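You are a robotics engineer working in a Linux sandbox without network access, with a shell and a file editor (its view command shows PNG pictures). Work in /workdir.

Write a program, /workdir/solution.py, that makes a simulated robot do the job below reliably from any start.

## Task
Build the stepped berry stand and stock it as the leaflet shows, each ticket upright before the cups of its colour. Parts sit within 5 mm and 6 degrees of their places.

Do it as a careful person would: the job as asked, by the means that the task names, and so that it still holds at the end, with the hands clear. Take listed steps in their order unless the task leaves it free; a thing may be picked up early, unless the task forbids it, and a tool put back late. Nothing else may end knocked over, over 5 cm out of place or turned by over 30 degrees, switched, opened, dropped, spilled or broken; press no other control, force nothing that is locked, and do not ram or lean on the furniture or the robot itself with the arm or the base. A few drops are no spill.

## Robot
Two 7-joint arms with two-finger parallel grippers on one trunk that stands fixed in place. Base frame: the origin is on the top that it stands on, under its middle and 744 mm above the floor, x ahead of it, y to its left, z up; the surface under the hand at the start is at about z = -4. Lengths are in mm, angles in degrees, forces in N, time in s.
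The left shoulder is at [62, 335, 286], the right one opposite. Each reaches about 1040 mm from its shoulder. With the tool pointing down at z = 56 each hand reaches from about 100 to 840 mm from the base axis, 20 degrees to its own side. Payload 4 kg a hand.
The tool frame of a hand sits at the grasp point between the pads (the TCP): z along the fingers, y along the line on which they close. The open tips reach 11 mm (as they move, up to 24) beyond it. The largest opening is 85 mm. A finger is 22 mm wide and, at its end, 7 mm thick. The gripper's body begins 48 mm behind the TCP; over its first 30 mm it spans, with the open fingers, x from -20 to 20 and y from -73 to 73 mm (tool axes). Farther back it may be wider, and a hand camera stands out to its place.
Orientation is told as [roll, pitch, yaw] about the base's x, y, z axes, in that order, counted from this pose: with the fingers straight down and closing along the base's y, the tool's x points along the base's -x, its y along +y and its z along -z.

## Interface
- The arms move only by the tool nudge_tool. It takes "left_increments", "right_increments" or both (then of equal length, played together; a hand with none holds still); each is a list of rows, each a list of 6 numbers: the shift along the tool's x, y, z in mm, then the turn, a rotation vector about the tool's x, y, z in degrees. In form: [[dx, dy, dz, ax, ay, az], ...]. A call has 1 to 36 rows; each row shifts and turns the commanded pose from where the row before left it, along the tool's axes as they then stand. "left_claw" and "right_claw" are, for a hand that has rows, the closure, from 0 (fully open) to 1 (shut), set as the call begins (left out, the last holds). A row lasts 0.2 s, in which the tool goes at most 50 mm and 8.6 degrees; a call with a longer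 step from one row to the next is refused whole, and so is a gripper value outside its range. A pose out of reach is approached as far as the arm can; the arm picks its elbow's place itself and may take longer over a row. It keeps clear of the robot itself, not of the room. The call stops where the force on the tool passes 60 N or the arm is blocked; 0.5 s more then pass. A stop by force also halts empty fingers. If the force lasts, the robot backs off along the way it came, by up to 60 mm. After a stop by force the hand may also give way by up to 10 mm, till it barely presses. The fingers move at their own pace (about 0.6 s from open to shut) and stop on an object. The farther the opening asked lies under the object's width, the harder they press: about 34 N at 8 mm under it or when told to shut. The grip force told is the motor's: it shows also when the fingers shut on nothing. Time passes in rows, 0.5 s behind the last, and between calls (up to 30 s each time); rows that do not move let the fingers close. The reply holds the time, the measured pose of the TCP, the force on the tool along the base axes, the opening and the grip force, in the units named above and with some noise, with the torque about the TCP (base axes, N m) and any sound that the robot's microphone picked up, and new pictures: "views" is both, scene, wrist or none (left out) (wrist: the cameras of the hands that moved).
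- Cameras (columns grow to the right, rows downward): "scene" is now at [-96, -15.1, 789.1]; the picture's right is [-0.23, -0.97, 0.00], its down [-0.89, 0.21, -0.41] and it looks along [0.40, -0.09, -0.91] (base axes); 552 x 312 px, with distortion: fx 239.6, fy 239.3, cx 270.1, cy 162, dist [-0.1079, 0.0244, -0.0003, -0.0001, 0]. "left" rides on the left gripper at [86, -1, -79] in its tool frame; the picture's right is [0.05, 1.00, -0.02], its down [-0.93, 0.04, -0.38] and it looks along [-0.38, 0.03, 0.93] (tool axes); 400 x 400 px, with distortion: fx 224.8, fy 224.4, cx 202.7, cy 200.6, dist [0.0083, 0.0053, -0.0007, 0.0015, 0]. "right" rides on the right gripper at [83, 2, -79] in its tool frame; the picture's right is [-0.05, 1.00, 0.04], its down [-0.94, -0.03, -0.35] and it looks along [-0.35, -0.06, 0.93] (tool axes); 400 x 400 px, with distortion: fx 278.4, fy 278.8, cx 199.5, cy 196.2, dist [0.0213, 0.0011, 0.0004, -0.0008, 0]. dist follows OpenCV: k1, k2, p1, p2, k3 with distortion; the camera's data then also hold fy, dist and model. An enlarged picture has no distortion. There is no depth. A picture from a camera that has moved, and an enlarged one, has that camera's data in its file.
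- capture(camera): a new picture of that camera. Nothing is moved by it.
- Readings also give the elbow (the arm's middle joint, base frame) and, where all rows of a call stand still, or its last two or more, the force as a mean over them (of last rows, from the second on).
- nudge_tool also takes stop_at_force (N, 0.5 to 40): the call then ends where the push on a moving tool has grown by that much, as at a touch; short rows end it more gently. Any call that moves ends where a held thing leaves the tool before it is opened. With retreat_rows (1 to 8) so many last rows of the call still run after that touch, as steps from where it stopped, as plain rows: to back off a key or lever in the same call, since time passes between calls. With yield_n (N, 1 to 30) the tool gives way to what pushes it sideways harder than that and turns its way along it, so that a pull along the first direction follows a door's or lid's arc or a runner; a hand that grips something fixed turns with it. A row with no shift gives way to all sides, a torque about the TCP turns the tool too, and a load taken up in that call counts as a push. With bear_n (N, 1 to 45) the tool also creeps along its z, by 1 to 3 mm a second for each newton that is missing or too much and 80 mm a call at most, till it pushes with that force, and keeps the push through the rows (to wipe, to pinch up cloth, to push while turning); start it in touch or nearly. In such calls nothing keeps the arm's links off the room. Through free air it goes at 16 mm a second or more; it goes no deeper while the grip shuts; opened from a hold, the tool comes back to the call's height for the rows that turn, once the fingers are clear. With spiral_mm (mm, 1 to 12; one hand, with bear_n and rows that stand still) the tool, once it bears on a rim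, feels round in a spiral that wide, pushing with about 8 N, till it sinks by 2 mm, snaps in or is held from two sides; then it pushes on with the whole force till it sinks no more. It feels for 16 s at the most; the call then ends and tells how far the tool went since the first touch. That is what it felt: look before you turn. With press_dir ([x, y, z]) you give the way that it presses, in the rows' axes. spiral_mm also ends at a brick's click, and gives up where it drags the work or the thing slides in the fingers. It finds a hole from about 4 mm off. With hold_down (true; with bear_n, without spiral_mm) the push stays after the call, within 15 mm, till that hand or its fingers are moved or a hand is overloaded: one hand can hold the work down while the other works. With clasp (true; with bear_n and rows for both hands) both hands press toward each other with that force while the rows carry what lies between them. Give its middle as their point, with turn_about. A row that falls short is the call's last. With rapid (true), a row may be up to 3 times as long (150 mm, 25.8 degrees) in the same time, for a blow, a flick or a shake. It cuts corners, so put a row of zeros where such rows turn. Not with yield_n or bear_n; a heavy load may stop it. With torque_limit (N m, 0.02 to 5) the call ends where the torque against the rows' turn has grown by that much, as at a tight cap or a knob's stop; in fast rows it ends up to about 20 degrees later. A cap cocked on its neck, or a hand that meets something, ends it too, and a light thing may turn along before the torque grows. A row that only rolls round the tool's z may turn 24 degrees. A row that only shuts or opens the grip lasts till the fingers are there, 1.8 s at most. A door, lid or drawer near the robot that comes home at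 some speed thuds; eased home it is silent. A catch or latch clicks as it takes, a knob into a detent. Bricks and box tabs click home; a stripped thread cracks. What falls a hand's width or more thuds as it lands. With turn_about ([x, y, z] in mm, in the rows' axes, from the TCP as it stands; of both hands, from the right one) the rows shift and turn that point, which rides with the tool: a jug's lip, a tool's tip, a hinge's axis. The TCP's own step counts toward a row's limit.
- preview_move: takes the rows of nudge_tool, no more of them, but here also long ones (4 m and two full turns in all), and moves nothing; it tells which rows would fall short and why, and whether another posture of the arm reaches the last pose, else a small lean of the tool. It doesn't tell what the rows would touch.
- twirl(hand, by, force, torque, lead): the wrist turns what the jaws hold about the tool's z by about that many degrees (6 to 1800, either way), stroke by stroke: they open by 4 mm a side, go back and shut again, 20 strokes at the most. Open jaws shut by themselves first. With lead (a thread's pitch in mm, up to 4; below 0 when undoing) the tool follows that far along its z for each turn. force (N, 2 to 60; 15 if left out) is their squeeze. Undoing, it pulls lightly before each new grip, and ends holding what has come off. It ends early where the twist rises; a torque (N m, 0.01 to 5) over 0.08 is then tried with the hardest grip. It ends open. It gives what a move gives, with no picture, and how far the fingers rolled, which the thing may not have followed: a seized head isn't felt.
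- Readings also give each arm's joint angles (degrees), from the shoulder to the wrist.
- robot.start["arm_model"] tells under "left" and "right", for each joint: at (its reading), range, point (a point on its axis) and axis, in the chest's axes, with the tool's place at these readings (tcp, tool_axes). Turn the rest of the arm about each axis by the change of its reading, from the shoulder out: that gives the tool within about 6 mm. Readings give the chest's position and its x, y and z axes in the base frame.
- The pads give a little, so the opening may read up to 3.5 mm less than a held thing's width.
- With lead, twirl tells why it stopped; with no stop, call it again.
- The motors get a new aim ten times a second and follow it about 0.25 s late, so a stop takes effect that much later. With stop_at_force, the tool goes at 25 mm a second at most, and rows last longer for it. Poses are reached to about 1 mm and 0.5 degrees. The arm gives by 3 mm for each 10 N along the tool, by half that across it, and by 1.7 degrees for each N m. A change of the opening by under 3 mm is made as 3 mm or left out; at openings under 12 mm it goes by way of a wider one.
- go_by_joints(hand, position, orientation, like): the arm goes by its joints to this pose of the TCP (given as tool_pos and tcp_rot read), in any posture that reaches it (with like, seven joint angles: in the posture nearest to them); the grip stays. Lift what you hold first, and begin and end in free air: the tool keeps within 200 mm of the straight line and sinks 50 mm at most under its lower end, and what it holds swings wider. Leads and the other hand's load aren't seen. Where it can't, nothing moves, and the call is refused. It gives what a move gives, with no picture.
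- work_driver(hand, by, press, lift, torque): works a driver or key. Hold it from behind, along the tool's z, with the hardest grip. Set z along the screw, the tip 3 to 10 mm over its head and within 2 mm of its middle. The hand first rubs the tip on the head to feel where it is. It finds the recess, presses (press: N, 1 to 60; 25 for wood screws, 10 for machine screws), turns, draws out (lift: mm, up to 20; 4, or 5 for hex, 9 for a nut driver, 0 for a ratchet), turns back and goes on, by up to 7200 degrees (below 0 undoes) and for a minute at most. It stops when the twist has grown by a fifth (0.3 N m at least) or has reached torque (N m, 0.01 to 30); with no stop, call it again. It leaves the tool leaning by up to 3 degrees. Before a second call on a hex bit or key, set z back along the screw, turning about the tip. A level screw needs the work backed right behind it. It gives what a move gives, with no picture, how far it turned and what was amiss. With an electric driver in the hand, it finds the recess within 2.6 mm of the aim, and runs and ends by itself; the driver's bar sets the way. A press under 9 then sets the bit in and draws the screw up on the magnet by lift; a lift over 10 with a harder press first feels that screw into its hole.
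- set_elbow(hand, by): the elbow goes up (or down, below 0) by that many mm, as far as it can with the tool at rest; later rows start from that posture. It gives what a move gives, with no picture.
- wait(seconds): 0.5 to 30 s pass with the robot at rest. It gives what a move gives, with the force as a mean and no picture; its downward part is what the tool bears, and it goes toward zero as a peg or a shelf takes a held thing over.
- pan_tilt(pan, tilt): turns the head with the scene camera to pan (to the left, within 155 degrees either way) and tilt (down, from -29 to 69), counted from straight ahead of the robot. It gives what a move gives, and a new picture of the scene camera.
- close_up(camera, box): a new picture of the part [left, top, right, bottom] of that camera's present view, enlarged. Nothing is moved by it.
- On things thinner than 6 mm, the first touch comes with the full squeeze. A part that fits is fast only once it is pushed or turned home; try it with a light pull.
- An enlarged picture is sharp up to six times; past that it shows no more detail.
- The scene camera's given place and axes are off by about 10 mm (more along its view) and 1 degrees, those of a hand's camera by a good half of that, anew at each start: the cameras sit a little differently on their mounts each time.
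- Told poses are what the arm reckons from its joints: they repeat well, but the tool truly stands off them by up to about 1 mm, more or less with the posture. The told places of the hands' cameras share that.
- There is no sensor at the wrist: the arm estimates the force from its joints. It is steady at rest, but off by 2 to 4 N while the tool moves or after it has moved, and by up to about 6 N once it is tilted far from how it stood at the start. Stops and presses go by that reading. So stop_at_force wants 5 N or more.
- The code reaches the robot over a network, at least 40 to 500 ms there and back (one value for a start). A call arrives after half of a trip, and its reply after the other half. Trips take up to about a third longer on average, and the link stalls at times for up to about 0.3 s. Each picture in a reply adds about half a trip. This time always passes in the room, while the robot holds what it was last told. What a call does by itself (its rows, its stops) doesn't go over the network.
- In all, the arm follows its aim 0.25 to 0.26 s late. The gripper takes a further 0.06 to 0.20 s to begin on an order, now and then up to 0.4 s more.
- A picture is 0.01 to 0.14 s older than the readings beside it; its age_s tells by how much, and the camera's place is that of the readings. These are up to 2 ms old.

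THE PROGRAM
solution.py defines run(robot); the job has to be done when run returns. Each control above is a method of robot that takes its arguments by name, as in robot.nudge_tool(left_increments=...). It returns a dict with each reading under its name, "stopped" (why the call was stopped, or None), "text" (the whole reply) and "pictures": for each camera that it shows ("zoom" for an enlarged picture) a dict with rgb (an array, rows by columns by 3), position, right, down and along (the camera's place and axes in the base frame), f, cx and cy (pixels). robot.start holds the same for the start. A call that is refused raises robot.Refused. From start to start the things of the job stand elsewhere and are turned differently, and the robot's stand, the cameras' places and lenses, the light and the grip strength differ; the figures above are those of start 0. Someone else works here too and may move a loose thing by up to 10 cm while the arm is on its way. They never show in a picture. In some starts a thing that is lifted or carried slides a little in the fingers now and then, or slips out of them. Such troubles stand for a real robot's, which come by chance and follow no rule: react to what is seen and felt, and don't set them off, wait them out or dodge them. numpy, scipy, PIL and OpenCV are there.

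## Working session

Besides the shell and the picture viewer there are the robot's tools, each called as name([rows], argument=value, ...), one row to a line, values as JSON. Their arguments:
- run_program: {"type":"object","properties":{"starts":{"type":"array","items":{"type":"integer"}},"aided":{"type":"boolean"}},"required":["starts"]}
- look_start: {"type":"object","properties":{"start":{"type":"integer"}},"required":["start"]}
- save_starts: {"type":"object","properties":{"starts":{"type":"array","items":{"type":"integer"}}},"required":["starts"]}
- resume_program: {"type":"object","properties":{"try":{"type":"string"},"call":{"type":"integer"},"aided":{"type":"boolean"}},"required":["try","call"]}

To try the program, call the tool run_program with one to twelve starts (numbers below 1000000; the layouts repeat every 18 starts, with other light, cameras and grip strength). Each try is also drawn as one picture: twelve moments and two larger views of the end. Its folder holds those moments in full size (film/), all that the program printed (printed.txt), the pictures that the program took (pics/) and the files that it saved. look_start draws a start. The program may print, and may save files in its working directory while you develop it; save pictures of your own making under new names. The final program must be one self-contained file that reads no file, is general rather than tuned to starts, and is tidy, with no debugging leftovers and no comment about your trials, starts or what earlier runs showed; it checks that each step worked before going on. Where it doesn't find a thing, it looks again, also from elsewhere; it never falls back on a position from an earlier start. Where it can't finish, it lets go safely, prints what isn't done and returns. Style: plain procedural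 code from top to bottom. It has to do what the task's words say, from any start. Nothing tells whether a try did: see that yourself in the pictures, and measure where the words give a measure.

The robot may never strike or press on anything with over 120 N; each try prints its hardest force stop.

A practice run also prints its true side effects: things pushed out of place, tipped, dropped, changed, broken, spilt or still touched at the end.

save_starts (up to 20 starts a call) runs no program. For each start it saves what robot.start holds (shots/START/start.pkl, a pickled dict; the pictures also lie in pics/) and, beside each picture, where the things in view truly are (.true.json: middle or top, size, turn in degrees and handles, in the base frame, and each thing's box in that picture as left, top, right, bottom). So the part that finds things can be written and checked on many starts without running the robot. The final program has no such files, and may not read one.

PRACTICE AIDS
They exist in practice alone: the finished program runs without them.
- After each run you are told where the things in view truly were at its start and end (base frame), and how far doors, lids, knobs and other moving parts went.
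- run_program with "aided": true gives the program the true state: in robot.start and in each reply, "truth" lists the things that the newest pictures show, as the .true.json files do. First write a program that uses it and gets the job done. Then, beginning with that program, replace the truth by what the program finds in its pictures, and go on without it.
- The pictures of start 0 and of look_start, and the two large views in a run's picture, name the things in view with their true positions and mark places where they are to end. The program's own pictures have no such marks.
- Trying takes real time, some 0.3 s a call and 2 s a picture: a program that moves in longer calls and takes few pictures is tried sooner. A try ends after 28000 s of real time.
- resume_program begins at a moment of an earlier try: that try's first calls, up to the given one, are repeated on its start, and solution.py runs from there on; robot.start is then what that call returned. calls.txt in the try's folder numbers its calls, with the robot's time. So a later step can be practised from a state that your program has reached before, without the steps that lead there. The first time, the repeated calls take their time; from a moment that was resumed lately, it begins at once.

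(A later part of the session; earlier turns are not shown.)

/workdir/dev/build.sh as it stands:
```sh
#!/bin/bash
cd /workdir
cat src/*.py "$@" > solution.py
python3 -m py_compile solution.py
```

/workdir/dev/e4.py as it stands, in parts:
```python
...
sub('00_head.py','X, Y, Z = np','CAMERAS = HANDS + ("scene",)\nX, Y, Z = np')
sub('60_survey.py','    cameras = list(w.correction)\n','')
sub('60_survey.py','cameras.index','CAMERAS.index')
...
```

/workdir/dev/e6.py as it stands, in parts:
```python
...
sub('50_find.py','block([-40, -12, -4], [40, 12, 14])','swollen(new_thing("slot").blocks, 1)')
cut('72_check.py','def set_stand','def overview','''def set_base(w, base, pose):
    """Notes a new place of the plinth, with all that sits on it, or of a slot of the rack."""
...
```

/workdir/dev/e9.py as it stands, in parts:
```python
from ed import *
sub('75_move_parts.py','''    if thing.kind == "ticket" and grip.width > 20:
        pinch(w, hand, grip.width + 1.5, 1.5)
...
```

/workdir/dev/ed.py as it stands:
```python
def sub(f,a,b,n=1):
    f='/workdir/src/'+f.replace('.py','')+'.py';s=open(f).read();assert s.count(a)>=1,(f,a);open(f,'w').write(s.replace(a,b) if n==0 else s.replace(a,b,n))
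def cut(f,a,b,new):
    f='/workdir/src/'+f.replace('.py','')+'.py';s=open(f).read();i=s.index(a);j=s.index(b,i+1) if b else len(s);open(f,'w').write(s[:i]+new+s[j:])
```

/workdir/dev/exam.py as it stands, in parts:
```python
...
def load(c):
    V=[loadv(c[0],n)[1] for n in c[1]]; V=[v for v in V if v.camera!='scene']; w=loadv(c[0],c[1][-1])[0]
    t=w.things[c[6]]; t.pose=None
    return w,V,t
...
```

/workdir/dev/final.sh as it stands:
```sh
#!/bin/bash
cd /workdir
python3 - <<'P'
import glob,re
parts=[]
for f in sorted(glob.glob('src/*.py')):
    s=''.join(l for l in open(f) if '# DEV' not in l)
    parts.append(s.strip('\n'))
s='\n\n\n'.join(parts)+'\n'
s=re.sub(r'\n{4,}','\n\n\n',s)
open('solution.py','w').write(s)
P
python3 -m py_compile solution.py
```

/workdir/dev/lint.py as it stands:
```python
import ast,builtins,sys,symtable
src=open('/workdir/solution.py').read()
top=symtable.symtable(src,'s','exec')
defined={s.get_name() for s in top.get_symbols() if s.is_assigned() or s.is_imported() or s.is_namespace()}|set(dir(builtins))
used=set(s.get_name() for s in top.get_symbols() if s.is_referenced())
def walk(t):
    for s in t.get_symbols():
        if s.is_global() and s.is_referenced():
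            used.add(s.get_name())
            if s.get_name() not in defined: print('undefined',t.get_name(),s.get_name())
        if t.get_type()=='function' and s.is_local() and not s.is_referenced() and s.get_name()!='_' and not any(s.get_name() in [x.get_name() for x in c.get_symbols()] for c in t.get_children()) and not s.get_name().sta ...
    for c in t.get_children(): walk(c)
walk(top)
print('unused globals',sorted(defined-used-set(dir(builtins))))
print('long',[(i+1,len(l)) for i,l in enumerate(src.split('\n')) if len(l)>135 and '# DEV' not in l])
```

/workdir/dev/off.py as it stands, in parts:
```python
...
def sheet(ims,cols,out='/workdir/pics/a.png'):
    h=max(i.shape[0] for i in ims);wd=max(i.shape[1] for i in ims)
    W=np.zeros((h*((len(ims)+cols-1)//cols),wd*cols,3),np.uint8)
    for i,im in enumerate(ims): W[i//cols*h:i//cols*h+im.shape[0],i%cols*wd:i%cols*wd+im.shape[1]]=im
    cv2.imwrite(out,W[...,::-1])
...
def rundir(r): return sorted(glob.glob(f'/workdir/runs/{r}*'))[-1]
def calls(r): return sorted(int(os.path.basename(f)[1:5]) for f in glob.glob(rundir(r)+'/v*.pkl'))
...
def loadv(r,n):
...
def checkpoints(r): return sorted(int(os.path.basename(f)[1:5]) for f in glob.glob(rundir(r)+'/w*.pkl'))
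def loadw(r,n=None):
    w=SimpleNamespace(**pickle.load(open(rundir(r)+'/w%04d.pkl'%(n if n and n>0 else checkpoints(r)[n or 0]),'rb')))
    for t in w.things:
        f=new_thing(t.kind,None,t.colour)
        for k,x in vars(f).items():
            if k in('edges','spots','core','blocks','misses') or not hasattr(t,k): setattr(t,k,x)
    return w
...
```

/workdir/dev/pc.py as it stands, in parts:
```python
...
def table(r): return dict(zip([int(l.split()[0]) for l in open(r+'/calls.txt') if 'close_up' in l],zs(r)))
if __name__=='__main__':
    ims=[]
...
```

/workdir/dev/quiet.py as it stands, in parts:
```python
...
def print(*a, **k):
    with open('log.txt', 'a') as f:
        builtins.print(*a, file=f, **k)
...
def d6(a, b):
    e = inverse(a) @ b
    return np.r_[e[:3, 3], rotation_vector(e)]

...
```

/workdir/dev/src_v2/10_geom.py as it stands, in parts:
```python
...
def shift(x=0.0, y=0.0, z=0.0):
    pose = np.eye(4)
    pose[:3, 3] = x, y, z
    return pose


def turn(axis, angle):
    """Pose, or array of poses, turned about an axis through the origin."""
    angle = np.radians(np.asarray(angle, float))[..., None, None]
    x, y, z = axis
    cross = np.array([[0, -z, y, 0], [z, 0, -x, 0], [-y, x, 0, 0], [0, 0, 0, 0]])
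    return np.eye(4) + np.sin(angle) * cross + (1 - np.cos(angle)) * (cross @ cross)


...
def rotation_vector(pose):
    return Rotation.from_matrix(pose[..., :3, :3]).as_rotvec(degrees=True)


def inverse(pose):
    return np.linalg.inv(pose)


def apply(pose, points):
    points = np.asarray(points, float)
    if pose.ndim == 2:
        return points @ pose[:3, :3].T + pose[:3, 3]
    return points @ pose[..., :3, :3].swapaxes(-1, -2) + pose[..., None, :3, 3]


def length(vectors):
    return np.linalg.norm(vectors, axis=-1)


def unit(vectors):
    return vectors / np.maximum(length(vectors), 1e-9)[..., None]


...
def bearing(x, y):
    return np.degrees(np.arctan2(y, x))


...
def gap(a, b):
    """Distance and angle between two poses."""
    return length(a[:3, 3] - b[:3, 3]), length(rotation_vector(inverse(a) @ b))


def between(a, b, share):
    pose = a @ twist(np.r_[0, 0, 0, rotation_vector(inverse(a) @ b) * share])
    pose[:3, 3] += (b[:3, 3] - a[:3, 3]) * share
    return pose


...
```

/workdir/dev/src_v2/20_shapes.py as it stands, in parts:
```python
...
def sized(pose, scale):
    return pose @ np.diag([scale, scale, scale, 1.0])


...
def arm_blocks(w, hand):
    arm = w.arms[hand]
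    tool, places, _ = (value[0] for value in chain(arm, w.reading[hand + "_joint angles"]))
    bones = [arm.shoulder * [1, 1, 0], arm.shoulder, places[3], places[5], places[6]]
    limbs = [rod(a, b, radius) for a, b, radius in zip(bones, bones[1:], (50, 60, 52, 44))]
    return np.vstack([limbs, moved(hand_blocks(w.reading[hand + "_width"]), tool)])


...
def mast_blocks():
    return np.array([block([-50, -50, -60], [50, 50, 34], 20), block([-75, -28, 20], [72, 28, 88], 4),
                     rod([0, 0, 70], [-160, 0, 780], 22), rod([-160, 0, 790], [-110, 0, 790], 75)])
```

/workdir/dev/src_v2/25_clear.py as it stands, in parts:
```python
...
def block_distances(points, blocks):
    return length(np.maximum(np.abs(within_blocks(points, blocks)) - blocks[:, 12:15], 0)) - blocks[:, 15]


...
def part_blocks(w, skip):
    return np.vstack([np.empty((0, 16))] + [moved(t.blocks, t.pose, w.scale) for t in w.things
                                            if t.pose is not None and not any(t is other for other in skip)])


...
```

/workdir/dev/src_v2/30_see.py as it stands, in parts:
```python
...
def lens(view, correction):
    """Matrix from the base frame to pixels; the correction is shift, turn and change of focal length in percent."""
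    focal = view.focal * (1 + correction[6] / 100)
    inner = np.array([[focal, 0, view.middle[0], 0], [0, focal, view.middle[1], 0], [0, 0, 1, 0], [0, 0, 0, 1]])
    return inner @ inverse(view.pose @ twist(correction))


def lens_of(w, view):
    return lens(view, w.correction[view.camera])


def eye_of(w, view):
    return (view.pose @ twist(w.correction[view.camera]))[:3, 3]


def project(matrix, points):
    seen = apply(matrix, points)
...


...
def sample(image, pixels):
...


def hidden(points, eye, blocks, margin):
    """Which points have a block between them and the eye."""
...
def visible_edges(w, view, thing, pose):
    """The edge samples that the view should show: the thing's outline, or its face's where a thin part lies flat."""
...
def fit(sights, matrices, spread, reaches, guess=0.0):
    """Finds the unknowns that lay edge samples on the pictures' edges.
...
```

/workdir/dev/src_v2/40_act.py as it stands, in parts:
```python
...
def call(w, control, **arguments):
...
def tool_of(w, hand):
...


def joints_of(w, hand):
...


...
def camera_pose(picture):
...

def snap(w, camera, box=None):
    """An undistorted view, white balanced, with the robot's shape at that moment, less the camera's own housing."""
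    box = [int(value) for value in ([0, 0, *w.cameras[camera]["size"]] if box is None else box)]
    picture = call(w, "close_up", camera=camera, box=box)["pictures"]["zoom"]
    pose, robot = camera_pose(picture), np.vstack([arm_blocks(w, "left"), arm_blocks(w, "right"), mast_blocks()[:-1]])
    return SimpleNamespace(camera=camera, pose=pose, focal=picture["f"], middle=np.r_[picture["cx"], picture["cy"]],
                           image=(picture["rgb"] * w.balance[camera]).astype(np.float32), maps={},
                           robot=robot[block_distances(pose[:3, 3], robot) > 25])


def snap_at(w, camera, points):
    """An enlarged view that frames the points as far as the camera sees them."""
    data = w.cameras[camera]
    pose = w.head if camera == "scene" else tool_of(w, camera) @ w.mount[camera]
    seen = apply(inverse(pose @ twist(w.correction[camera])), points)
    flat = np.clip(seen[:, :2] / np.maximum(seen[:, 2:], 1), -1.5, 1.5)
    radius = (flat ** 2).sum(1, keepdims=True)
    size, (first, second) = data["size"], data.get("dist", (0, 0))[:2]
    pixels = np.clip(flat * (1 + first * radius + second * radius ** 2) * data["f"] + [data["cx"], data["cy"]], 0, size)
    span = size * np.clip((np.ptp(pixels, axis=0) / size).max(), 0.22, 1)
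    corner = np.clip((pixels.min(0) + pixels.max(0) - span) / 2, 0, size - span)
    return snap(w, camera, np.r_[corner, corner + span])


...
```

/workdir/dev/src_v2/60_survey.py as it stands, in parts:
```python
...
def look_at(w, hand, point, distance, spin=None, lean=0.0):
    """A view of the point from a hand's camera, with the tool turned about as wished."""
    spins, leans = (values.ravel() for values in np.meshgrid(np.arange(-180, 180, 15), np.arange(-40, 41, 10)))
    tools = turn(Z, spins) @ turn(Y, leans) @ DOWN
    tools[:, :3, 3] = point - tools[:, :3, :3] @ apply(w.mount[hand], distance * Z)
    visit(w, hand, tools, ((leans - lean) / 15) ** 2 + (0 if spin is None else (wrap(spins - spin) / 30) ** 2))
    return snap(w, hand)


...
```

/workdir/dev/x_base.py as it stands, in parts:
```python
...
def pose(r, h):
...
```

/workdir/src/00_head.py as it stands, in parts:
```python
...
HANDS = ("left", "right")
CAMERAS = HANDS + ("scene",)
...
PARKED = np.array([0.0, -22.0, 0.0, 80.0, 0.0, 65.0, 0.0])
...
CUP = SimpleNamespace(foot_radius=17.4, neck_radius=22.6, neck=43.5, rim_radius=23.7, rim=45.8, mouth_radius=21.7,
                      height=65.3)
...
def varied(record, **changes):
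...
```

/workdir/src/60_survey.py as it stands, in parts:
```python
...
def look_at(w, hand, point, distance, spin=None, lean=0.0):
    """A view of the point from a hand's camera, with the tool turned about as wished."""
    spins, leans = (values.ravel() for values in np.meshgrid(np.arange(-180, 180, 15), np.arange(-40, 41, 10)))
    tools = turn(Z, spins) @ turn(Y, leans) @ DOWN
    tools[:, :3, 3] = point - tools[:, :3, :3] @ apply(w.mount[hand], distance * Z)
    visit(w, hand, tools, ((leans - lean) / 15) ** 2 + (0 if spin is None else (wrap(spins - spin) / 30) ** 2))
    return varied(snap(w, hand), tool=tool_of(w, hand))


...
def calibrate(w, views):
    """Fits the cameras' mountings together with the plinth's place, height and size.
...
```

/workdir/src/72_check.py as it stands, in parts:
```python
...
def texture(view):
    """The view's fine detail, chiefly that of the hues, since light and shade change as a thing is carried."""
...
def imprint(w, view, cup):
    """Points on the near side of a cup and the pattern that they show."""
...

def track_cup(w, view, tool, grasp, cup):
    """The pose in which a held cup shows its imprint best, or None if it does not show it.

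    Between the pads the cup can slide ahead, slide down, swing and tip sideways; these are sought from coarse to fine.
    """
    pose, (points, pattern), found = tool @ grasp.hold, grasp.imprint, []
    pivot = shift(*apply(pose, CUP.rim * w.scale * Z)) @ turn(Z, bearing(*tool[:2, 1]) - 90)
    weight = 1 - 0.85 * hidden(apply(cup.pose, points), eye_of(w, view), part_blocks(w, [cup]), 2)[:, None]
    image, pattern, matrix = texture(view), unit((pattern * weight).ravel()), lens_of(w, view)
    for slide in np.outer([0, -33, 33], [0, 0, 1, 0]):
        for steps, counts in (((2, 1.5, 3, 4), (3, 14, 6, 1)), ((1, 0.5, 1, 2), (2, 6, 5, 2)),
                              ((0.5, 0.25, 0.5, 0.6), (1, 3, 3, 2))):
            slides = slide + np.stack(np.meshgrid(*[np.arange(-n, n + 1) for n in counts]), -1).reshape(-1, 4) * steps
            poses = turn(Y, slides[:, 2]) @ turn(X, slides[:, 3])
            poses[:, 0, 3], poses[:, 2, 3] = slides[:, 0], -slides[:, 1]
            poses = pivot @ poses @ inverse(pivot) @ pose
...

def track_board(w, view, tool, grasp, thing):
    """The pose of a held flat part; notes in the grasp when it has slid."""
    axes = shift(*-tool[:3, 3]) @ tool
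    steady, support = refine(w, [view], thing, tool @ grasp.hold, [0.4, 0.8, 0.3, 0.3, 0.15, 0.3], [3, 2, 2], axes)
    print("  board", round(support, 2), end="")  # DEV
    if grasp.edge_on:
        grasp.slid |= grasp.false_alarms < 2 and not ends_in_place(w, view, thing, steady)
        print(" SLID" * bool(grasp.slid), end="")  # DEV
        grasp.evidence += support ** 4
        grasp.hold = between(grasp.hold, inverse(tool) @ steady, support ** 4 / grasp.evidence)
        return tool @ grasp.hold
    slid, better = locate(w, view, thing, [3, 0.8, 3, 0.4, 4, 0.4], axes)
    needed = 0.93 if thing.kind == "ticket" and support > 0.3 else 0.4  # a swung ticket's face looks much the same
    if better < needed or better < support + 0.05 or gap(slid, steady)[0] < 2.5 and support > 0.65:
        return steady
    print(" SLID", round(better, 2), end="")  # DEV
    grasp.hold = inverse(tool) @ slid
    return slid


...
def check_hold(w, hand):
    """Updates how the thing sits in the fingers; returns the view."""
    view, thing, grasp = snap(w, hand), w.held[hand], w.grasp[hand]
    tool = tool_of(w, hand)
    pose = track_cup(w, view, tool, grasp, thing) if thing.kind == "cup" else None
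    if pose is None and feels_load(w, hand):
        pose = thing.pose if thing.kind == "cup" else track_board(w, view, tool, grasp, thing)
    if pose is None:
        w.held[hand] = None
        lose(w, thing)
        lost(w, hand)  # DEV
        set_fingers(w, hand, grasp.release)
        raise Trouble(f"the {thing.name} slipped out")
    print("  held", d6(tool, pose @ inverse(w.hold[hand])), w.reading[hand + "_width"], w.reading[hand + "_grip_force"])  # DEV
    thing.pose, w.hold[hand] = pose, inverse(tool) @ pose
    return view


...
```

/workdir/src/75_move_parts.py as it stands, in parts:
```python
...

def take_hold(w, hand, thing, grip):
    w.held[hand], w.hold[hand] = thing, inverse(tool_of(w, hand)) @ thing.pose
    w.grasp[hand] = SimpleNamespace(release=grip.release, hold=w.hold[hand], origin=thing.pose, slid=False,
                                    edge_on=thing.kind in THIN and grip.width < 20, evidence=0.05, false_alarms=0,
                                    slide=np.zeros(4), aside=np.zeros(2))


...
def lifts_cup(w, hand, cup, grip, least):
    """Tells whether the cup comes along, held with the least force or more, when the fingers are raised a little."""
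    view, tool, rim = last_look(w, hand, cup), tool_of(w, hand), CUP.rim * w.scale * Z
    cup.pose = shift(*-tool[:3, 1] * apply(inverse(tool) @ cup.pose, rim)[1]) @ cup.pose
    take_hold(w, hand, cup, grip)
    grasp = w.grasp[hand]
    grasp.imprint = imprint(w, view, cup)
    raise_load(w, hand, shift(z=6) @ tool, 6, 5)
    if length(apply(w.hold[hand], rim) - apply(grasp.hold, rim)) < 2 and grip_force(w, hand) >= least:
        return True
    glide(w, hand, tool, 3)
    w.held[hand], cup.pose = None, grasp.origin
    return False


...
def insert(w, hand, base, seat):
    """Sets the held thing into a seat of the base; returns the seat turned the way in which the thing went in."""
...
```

View /workdir/pics/a.png

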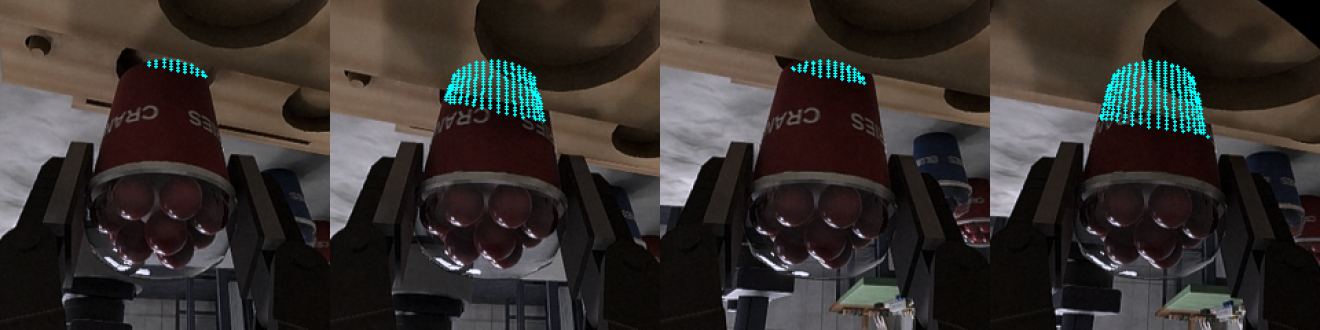

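```bash
cd /workdir && cat > /tmp/ls2.py <<'E'
import sys; sys.path.insert(0,'/workdir/dev')
from off import *
def land(r,n):
    w,v=loadv(r,n); h=v.camera; cup=w.held[h]; g=w.grasp[h]; tool=tool_of(w,h)
    pose,(points,pattern)=tool@g.hold,g.imprint
    pivot=shift(*apply(pose,CUP.rim*w.scale*Z))@turn(Z,bearing(*tool[:2,1])-90)
    weight=1-.85*hidden(apply(pose,points),eye_of(w,v),part_blocks(w,[cup]),2)[:,None]
    im,pat=texture(v),unit((pattern*weight).ravel()); s=''
    for x in range(-2,5):
        sl=np.stack(np.meshgrid([x],np.arange(-4,5,.25),np.arange(-6,13,.5)),-1).reshape(-1,3)
        P=turn(Y,sl[:,2]); P[:,0,3],P[:,2,3]=sl[:,0],-sl[:,1]; P=pivot@P@inverse(pivot)@pose
        m=unit((sample(im,project(lens_of(w,v)@P,points))*weight).reshape(len(P),-1))@pat
        b=m.argmax(); s+=' %d:%02d(%.1f,%.1f)'%(x,100*m[b],sl[b,1],sl[b,2])
    print(n,s)
for n in (281,284,288,291,295): land('073_start3001',n)
import re
for f in sorted(glob.glob('/workdir/runs/073*/log.txt')):
    print(f[14:-8],[x for x in (np.array(s.split(),float).tolist() for s in re.findall(r'slide \[([^]]*)\]',open(f).read())) if max(abs(x[0])/1,abs(x[1])/1.8,abs(x[2])/2.2,abs(x[3])/1.5)>1])
E
python3 /tmp/ls2.py; sed -n '279,286p' runs/073_start3001/calls.txt
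```

```text
281  -2:84(-1.8,-1.5) -1:88(-1.0,-0.5) 0:89(-0.2,0.0) 1:89(0.5,1.0) 2:87(1.0,1.0) 3:84(1.8,2.0) 4:82(2.5,2.5)
284  -2:49(-2.2,-2.5) -1:56(-1.5,-2.0) 0:63(-0.8,-1.0) 1:68(0.0,-0.5) 2:72(0.5,-0.5) 3:74(1.2,0.5) 4:74(2.0,1.0)
288  -2:64(-1.0,9.0) -1:71(-0.8,8.0) 0:76(0.0,8.5) 1:80(0.8,9.5) 2:82(1.2,9.0) 3:81(1.8,9.0) 4:79(2.2,9.0)
291  -2:69(-1.2,6.5) -1:75(-0.8,7.5) 0:79(-0.2,7.5) 1:81(0.2,8.0) 2:82(0.8,8.5) 3:82(1.0,8.5) 4:81(1.5,9.0)
295  -2:68(-0.5,9.5) -1:74(-0.2,9.5) 0:78(0.0,9.0) 1:80(0.2,8.5) 2:80(0.5,8.5) 3:80(0.8,8.0) 4:79(1.0,7.5)
073_start123457 [[0.5, -1.5, 9.0, 1.4], [0.5, -2.75, 9.0, 2.0], [0.5, -2.5, 9.5, 2.0], [0.5, -2.25, 10.0, 2.0]]
073_start2003 [[0.0, -2.25, 0.5, 0.0], [0.0, -2.75, 0.5, 0.0], [0.0, -3.0, 0.5, 0.0]]
073_start3001 [[2.5, 1.0, 0.0, 0.0], [2.0, 1.0, 8.5, 0.0], [2.0, 0.75, 8.5, 0.6], [1.5, 0.25, 8.0, 0.6], [1.5, 0.25, 7.5, 0.6], [-0.5, -2.0, -4.5, 0.0], [-0.5, -1.75, -4.5, -0.6], [-1.0, -2.5, 0.0, 0.0], [0.0, 2.75, 3.5, 0.0], [0.5, 1.75, 3.0, 0.0], [0.5, 2.25, 2.5, 0.0], [0.5, 2.25, 2.5, 0.0]]
073_start3004 []
279 550.5 s go_by_joints
280 552.0 s wait
281 552.4 s close_up
282 553.4 s close_up
283 556.4 s nudge_tool
284 556.7 s close_up
285 558.7 s nudge_tool
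286 560.0 s nudge_tool
```

```bash
cd /workdir && python3 - <<'E'
import sys; sys.path.insert(0,'/workdir/dev')
from off import *
r='073_start3001'; ims=[]; G=[]
for n in (281,284):
    w,v=loadv(r,n); im=cv2.resize(v.image[160:350,105:295],(440,440),interpolation=cv2.INTER_CUBIC); im=(255*(np.clip(im,0,255)/255)**.55).astype(np.uint8)
    ims.append(im); G.append(im.mean(-1).astype(np.uint8)); print(n,v.focal,v.middle,(inverse(tool_of(w,v.camera))@v.pose)[:3,3],rotation_vector(inverse(w.mount[v.camera])@inverse(tool_of(w,v.camera))@v.pose))
ims.append(np.dstack([G[0],G[1],G[1]]))
sheet(ims,3)
E
```

```text
281 284.5 [196.3 200.9] [ 79.98  -4.87 -73.87] [0.15 0.1  0.02]
284 284.5 [196.3 200.9] [ 80.69  -5.93 -73.41] [-0.37 -0.06 -0.1 ]
```

View /workdir/pics/a.png

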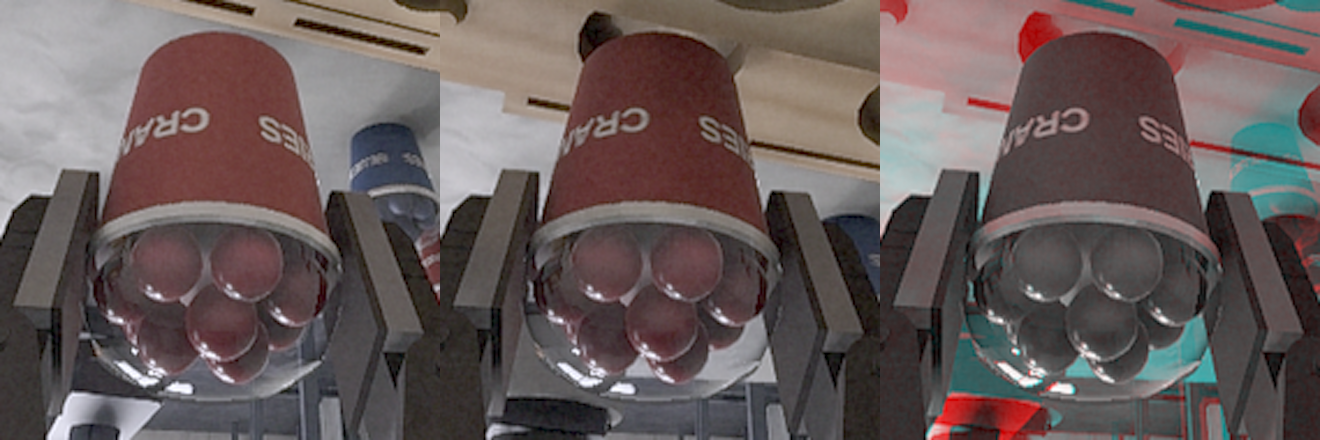

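```bash
cd /workdir && cat > /tmp/mt.py <<'E'
import sys; sys.path.insert(0,'/workdir/dev')
from off import *
for r in ('073_start3001','073_start123457','073_start2003','073_start3004'):
    T={int(l.split()[0]):(float(l.split()[1]),l.split()[3]) for l in open(rundir(r)+'/calls.txt') if l[0].isdigit()}
    R=[]
    for n in calls(r):
        v,d=pickle.load(open(rundir(r)+'/v%04d.pkl'%n,'rb')); h=v['camera']; w=SimpleNamespace(**d)
        if h=='scene': continue
        e=inverse(tool_of(w,h))@v['pose']@inverse(w.mount[h])
        R.append([n,T[n-1][1]=='wait',T[n][0]-w.reading['clock'],*e[:3,3],*rotation_vector(e)])
    R=np.array(R)
    for k in (0,1):
        s=R[R[:,1]==k]; print(r,'wait' if k else 'nudge',len(s),'age',np.percentile(s[:,2],[0,50,100]),'mm',np.percentile(length(s[:,3:6]),[50,90,99,100]),'deg',np.percentile(length(s[:,6:]),[50,90,99,100]),'mean',s[:,3:].mean(0))
    print(R[np.argsort(-length(R[:,6:]))[:4]])
E
python3 /tmp/mt.py
```

```text
073_start3001 nudge 139 age [0.3 0.4 0.6] mm [0.4  0.62 0.77 0.84] deg [0.14 0.24 0.28 0.39] mean [ 0.1   0.14 -0.03 -0.02  0.1  -0.02]
073_start3001 wait 52 age [0.4 0.4 0.6] mm [0.33 0.5  0.57 0.58] deg [0.13 0.24 0.26 0.26] mean [ 0.1   0.08  0.04 -0.01  0.11 -0.01]
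[[284.     0.     0.3    0.    -0.84  -0.05   0.06  -0.38  -0.05]
 [661.     0.     0.4    0.68   0.15   0.3   -0.16   0.23   0.03]
 [418.     0.     0.4    0.33   0.26   0.18  -0.12   0.24  -0.02]
 [686.     0.     0.4    0.31   0.15   0.4   -0.1    0.24   0.06]]
073_start123457 nudge 139 age [0.2 0.3 0.4] mm [0.43 0.69 0.89 0.9 ] deg [0.15 0.21 0.24 0.25] mean [ 0.17 -0.13  0.14 -0.01  0.12  0.01]
073_start123457 wait 55 age [0.2 0.3 0.5] mm [0.43 0.66 0.88 0.94] deg [0.16 0.2  0.22 0.22] mean [ 0.22 -0.16  0.19 -0.02  0.13  0.01]
[[1005.      0.      0.4     0.34    0.06   -0.17   -0.11    0.22    0.04]
 [ 397.      0.      0.3     0.22    0.23    0.33    0.      0.25    0.03]
 [ 271.      0.      0.3     0.55   -0.24    0.39   -0.04    0.23   -0.03]
 [ 201.      0.      0.2     0.58   -0.05    0.13   -0.13    0.19   -0.05]]
073_start2003 nudge 162 age [ 0.   1.7 10.7] mm [0.39 0.65 0.88 0.98] deg [0.14 0.2  0.24 0.28] mean [-0.15  0.15 -0.21 -0.07 -0.06 -0.01]
073_start2003 wait 27 age [0.  0.1 0.2] mm [0.38 0.58 0.71 0.71] deg [0.14 0.19 0.21 0.22] mean [-0.13  0.15 -0.11 -0.06 -0.08 -0.02]
[[641.     0.     5.2   -0.27  -0.21  -0.45  -0.21  -0.17  -0.06]
 [711.     0.     2.2   -0.12  -0.09  -0.28  -0.21  -0.14  -0.01]
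 [554.     0.     2.2   -0.1    0.3   -0.49  -0.11  -0.19   0.05]
 [431.     0.     7.2   -0.17   0.16  -0.37  -0.19  -0.09   0.08]]
073_start3004 nudge 138 age [0.  0.1 0.2] mm [0.37 0.61 0.75 0.81] deg [0.08 0.1  0.14 0.14] mean [ 0.09  0.05  0.24 -0.04 -0.02  0.01]
073_start3004 wait 53 age [0.  0.1 0.2] mm [0.33 0.62 0.83 0.84] deg [0.06 0.12 0.14 0.14] mean [ 0.11  0.02  0.24 -0.03 -0.02  0.  ]
[[388.     1.     0.     0.19  -0.36   0.11  -0.14  -0.04   0.  ]
 [760.     0.     0.     0.23   0.2    0.54  -0.13  -0.05  -0.04]
 [434.     0.     0.     0.46  -0.15   0.5   -0.14   0.    -0.02]
 [600.     1.     0.1    0.06  -0.08   0.36  -0.14  -0.02   0.01]]
```

```bash
cd /workdir && cat > /tmp/mt2.py <<'E'
import sys; sys.path.insert(0,'/workdir/dev')
from off import *
np.set_printoptions(precision=3)
for r in ('073_start3001','073_start123457','073_start2003','073_start3004'):
    R=[];D=[];last={}
    for n in calls(r):
        v,d=pickle.load(open(rundir(r)+'/v%04d.pkl'%n,'rb')); c=v['camera']; w=SimpleNamespace(**d)
        for h in HANDS:
            t=tool_of(w,h)
            if h in last and last[h][1]!=w.reading['clock'] and gap(t,last[h][0])[0]<2 and abs(joints_of(w,h)-PARKED).max()<3:
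                e=inverse(last[h][0])@t; D.append([*e[:3,3],*rotation_vector(e)])
            last[h]=t,w.reading['clock']
        if c=='right':
            e=inverse(tool_of(w,c))@v['pose']@inverse(w.mount[c]); f=inverse(w.mount[c])@inverse(tool_of(w,c))@v['pose']
            R.append([*e[:3,3],*rotation_vector(e),*f[:3,3]])
    print(r,'tool',np.std(D,0)/2**.5,'\n   diff',np.std(R,0))
E
python3 /tmp/mt2.py
```

```text
073_start3001 tool [0.021 0.04  0.025 0.022 0.013 0.009] 
   diff [0.156 0.225 0.254 0.086 0.067 0.038 0.192 0.181 0.236]
073_start123457 tool [0.019 0.033 0.022 0.017 0.02  0.01 ] 
   diff [0.181 0.196 0.208 0.062 0.043 0.035 0.185 0.197 0.19 ]
073_start2003 tool [0.023 0.03  0.02  0.008 0.    0.005] 
   diff [0.145 0.186 0.165 0.077 0.057 0.038 0.177 0.139 0.133]
073_start3004 tool [0.032 0.029 0.029 0.    0.    0.   ] 
   diff [0.143 0.17  0.168 0.049 0.036 0.029 0.18  0.157 0.159]
```

```bash
cd /workdir && cat > /tmp/mt3.py <<'E'
import sys; sys.path.insert(0,'/workdir/dev')
from off import *
S.print=lambda *a,**k:0
np.set_printoptions(precision=3)
for r in ('073_start3001','073_start123457','073_start2003','073_start3004'):
    W=loadw(r); V=[]
    for n in calls(r):
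        if n>=checkpoints(r)[0]: break
        w,v=loadv(r,n)
        if v.camera!='scene' and len(V)<14: v.tool=tool_of(w,v.camera); V.append(v)
    for share in (0,.5,1):
        w=varied(W,correction=dict.fromkeys(CAMERAS,np.zeros(7))); w.plinth=varied(W.plinth); w.things=[w.plinth]
        U=[varied(v,pose=between(v.pose,v.tool@w.mount[v.camera],share)) for v in V]
        U=[varied(v,tool=v.pose@inverse(w.mount[v.camera])) if share else v for v in U]
        calibrate(w,U); E=[]
        for v in U:
            e=visible_edges(w,v,w.plinth,w.plinth.pose)
            E.append(fit([(v,e)],lambda x:[lens(v,w.correction[v.camera]+np.r_[0,0,0,x,0])@sized(w.plinth.pose,w.scale)],[1,1,1],[3,2,2])[0])
        E=np.array(E); k=np.array([v.camera=='left' for v in U]); E[k]-=E[k].mean(0); E[~k]-=E[~k].mean(0)
        print(r,share,'rot resid',E.std(0),w.plinth.pose[:3,3],round(w.scale,4),w.correction['right'][:3])
E
OMP_NUM_THREADS=2 python3 /tmp/mt3.py
```

```text
073_start3001 0 rot resid [0.022 0.03  0.078] [400.429 -39.076  -5.718] 0.9705 [-4.084  4.639 -8.056]
073_start3001 0.5 rot resid [0.022 0.032 0.074] [400.115 -39.101  -5.644] 0.9702 [-3.802  4.634 -8.019]
073_start3001 1 rot resid [0.028 0.041 0.074] [399.812 -39.103  -5.559] 0.97 [-3.808  4.627 -7.966]
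073_start123457 0 rot resid [0.065 0.099 0.026] [400.979 -38.407  -5.758] 0.9724 [ 4.192 -1.685  4.034]
073_start123457 0.5 rot resid [0.064 0.098 0.03 ] [400.791 -38.301  -5.794] 0.9722 [ 4.289 -2.113  3.932]
073_start123457 1 rot resid [0.065 0.105 0.041] [400.567 -38.241  -5.673] 0.9719 [ 4.228 -1.991  3.837]
073_start2003 0 rot resid [0.036 0.043 0.023] [352.992 -21.505  -0.168] 0.9385 [ 0.059 -1.941  9.342]
073_start2003 0.5 rot resid [0.034 0.042 0.035] [353.213 -21.303  -0.052] 0.9389 [ 0.294 -2.058  9.093]
073_start2003 1 rot resid [0.04  0.042 0.048] [353.43  -21.094  -0.105] 0.9391 [ 0.125 -2.102  9.207]
073_start3004 0 rot resid [0.02  0.029 0.032] [370.055 -90.282  -2.946] 0.9655 [ 0.513  2.82  -1.734]
073_start3004 0.5 rot resid [0.023 0.026 0.034] [370.033 -90.239  -2.963] 0.9649 [ 0.56   2.759 -1.448]
073_start3004 1 rot resid [0.039 0.029 0.038] [370.008 -90.155  -2.843] 0.9647 [ 0.455  2.702 -1.428]
```

```bash
cd /workdir && cat > /tmp/ed8.py <<'E'
import sys; sys.path.insert(0,'/workdir/dev')
from ed import *
cut('40_act','def snap(','def snap_at','''def snap(w, camera, box=None):
    """An undistorted view, white balanced, with the robot's shape at that moment, less the camera's own housing.

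    The told poses of a hand and of its camera jitter against each other, so a hand's view has a tool pose of its own.
    """
    box = [int(value) for value in ([0, 0, *w.cameras[camera]["size"]] if box is None else box)]
    picture = call(w, "close_up", camera=camera, box=box)["pictures"]["zoom"]
    pose, robot = camera_pose(picture), np.vstack([arm_blocks(w, "left"), arm_blocks(w, "right"), mast_blocks()[:-1]])
    view = SimpleNamespace(camera=camera, pose=pose, focal=picture["f"], middle=np.r_[picture["cx"], picture["cy"]],
                           image=(picture["rgb"] * w.balance[camera]).astype(np.float32), maps={},
                           robot=robot[block_distances(pose[:3, 3], robot) > 25])
    if camera in HANDS:
        w.mount[camera] = between(w.mount[camera], inverse(tool_of(w, camera)) @ pose, 0.12)
        view.tool = pose @ inverse(w.mount[camera])
    return view


''')
sub('60_survey','return varied(snap(w, hand), tool=tool_of(w, hand))','return snap(w, hand)')
sub('72_check','def track_cup(w, view, tool, grasp, cup):','def track_cup(w, view, grasp, cup):')
sub('72_check','''found = tool @ grasp.hold, grasp.imprint, []''','''found = view.tool @ grasp.hold, grasp.imprint, []''')
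sub('72_check','''turn(Z, bearing(*tool[:2, 1]) - 90)
    weight''','''turn(Z, bearing(*view.tool[:2, 1]) - 90)
    weight''')
sub('72_check','def track_board(w, view, tool, grasp, thing):','def track_board(w, view, grasp, thing):')
sub('72_check','''    axes = shift(*-tool[:3, 3]) @ tool
    steady''','''    tool, axes = view.tool, shift(*-view.tool[:3, 3]) @ view.tool
    steady''')
sub('72_check','''    tool = tool_of(w, hand)
    pose = track_cup(w, view, tool, grasp, thing)''','''    pose = track_cup(w, view, grasp, thing)''')
sub('72_check','track_board(w, view, tool, grasp, thing)','track_board(w, view, grasp, thing)')
sub('72_check','print("  held", d6(tool, pose','print("  held", d6(view.tool, pose')
sub('72_check','''    thing.pose, w.hold[hand] = pose, inverse(tool) @ pose
''','''    thing.pose, w.hold[hand] = pose, inverse(view.tool) @ pose
''')
sub('75_move_parts','''def take_hold(w, hand, thing, grip):
    w.held[hand], w.hold[hand] = thing, inverse(tool_of(w, hand)) @ thing.pose''','''def take_hold(w, hand, thing, grip, tool):
    w.held[hand], w.hold[hand] = thing, inverse(tool) @ thing.pose''')
sub('75_move_parts','take_hold(w, hand, cup, grip)','take_hold(w, hand, cup, grip, view.tool)')
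sub('75_move_parts','take_hold(w, hand, thing, grip)\n','take_hold(w, hand, thing, grip, tool_of(w, hand))\n')
sub('75_move_parts','apply(inverse(tool) @ cup.pose, rim)[1]','apply(inverse(view.tool) @ cup.pose, rim)[1]')
E
python3 /tmp/ed8.py; dev/build.sh; grep -n "def between" -A6 src/10_geom.py; cat > /tmp/tk5.py <<'E'
import sys; sys.path.insert(0,'/workdir/dev')
from off import *
from multiprocessing import Pool
L=[]; S.print=lambda *a,**k:L.append((a[1],a[3]))
def seq(r):
    last={}; cur={}; out=[]
    for n in calls(r):
        v,d=pickle.load(open(rundir(r)+'/v%04d.pkl'%n,'rb')); h=v['camera']
        if h=='scene': continue
        i=d['held'][h]
        if i is None: last[h]=n; cur.pop(h,None); continue
        if d['things'][i].kind!='cup': continue
        w,v=loadv(r,n); cup=w.held[h]; v.tool=v.pose@inverse(w.mount[h])
        if h not in cur:
            g=w.grasp[h]; w0,v0=loadv(r,last[h]); cur[h]=varied(g,imprint=imprint(w0,v0,varied(cup,pose=g.origin)),hold=w.mount[h]@inverse(v0.pose)@g.origin,slide=np.zeros(4))
        track_cup(w,v,cur[h],cup); out.append([n,L[-1][1],*L[-1][0]])
    R=np.array(out); big=(abs(R[:,2:])/[.9,1.4,2.1,1.3]).max(1)>1
    return '%s m %s 90%% %s big %s'%(r,np.percentile(R[:,1],[0,10,50]),np.percentile(abs(R[:,2:]),90,axis=0),' '.join('%d:%s'%(x[0],x[2:].round(1).tolist()) for x in R[big]).replace(', ',','))
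if __name__=='__main__':
    with Pool(2) as p: print(*p.map(seq,['073_start3001','073_start123457','073_start2003','073_start3004']),sep='\n')
E
OMP_NUM_THREADS=1 python3 /tmp/tk5.py
```

```text
68:def between(a, b, share):
69-    pose = a @ twist(np.r_[0, 0, 0, rotation_vector(inverse(a) @ b) * share])
70-    pose[:3, 3] += (b[:3, 3] - a[:3, 3]) * share
71-    return pose
72-
73-
74-# ---------------------------------------------------------------- arm kinematics
073_start3001 m [0.57 0.62 0.79] 90% [0.25 1.   4.   0.6 ] big 288:[1.0,0.5,8.0,0.6] 291:[1.0,0.2,8.0,0.6] 295:[1.0,0.2,8.0,0.6] 297:[1.0,0.5,8.0,0.0] 638:[0.0,-1.2,-4.0,0.0] 640:[0.0,-1.5,-4.5,0.0] 758:[0.0,2.2,4.0,0.0] 761:[0.0,1.5,4.0,0.0] 765:[0.0,1.0,4.0,0.0] 767:[0.0,1.0,4.0,0.0]
073_start123457 m [0.57 0.64 0.82] 90% [0.   0.75 1.   0.  ] big 401:[1.0,-1.2,9.0,1.4] 404:[1.0,-2.2,9.0,2.0] 408:[1.0,-2.2,9.5,2.0] 410:[1.0,-2.0,9.5,2.6]
073_start2003 m [0.43 0.58 0.83] 90% [0.   0.68 0.85 0.  ] big 351:[0.0,-1.5,0.0,0.0] 355:[0.0,-2.0,0.0,0.0] 357:[0.0,-2.5,0.0,0.0]
073_start3004 m [0.57 0.65 0.8 ] 90% [0.  0.5 0.5 0. ] big 
```

```bash
cd /workdir && dev/final.sh && python3 dev/lint.py | tail -2 && python3 -m pyflakes solution.py 2>/dev/null; grep -c "" solution.py; grep -nE "DEV|open\(|pickle|truth" solution.py; cp solution.py dev/final_v3.py; rm -rf dev/src_v3; cp -r src dev/src_v3; python3 -c "print([(s,s%18) for s in (4014,5203,6124,7331,8442,9161,20537,33410,41872,52699,64815,78246)])"
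```

```text
unused globals ['run']
long []
2319
[(4014, 0), (5203, 1), (6124, 4), (7331, 5), (8442, 0), (9161, 17), (20537, 17), (33410, 2), (41872, 4), (52699, 13), (64815, 15), (78246, 0)]
```

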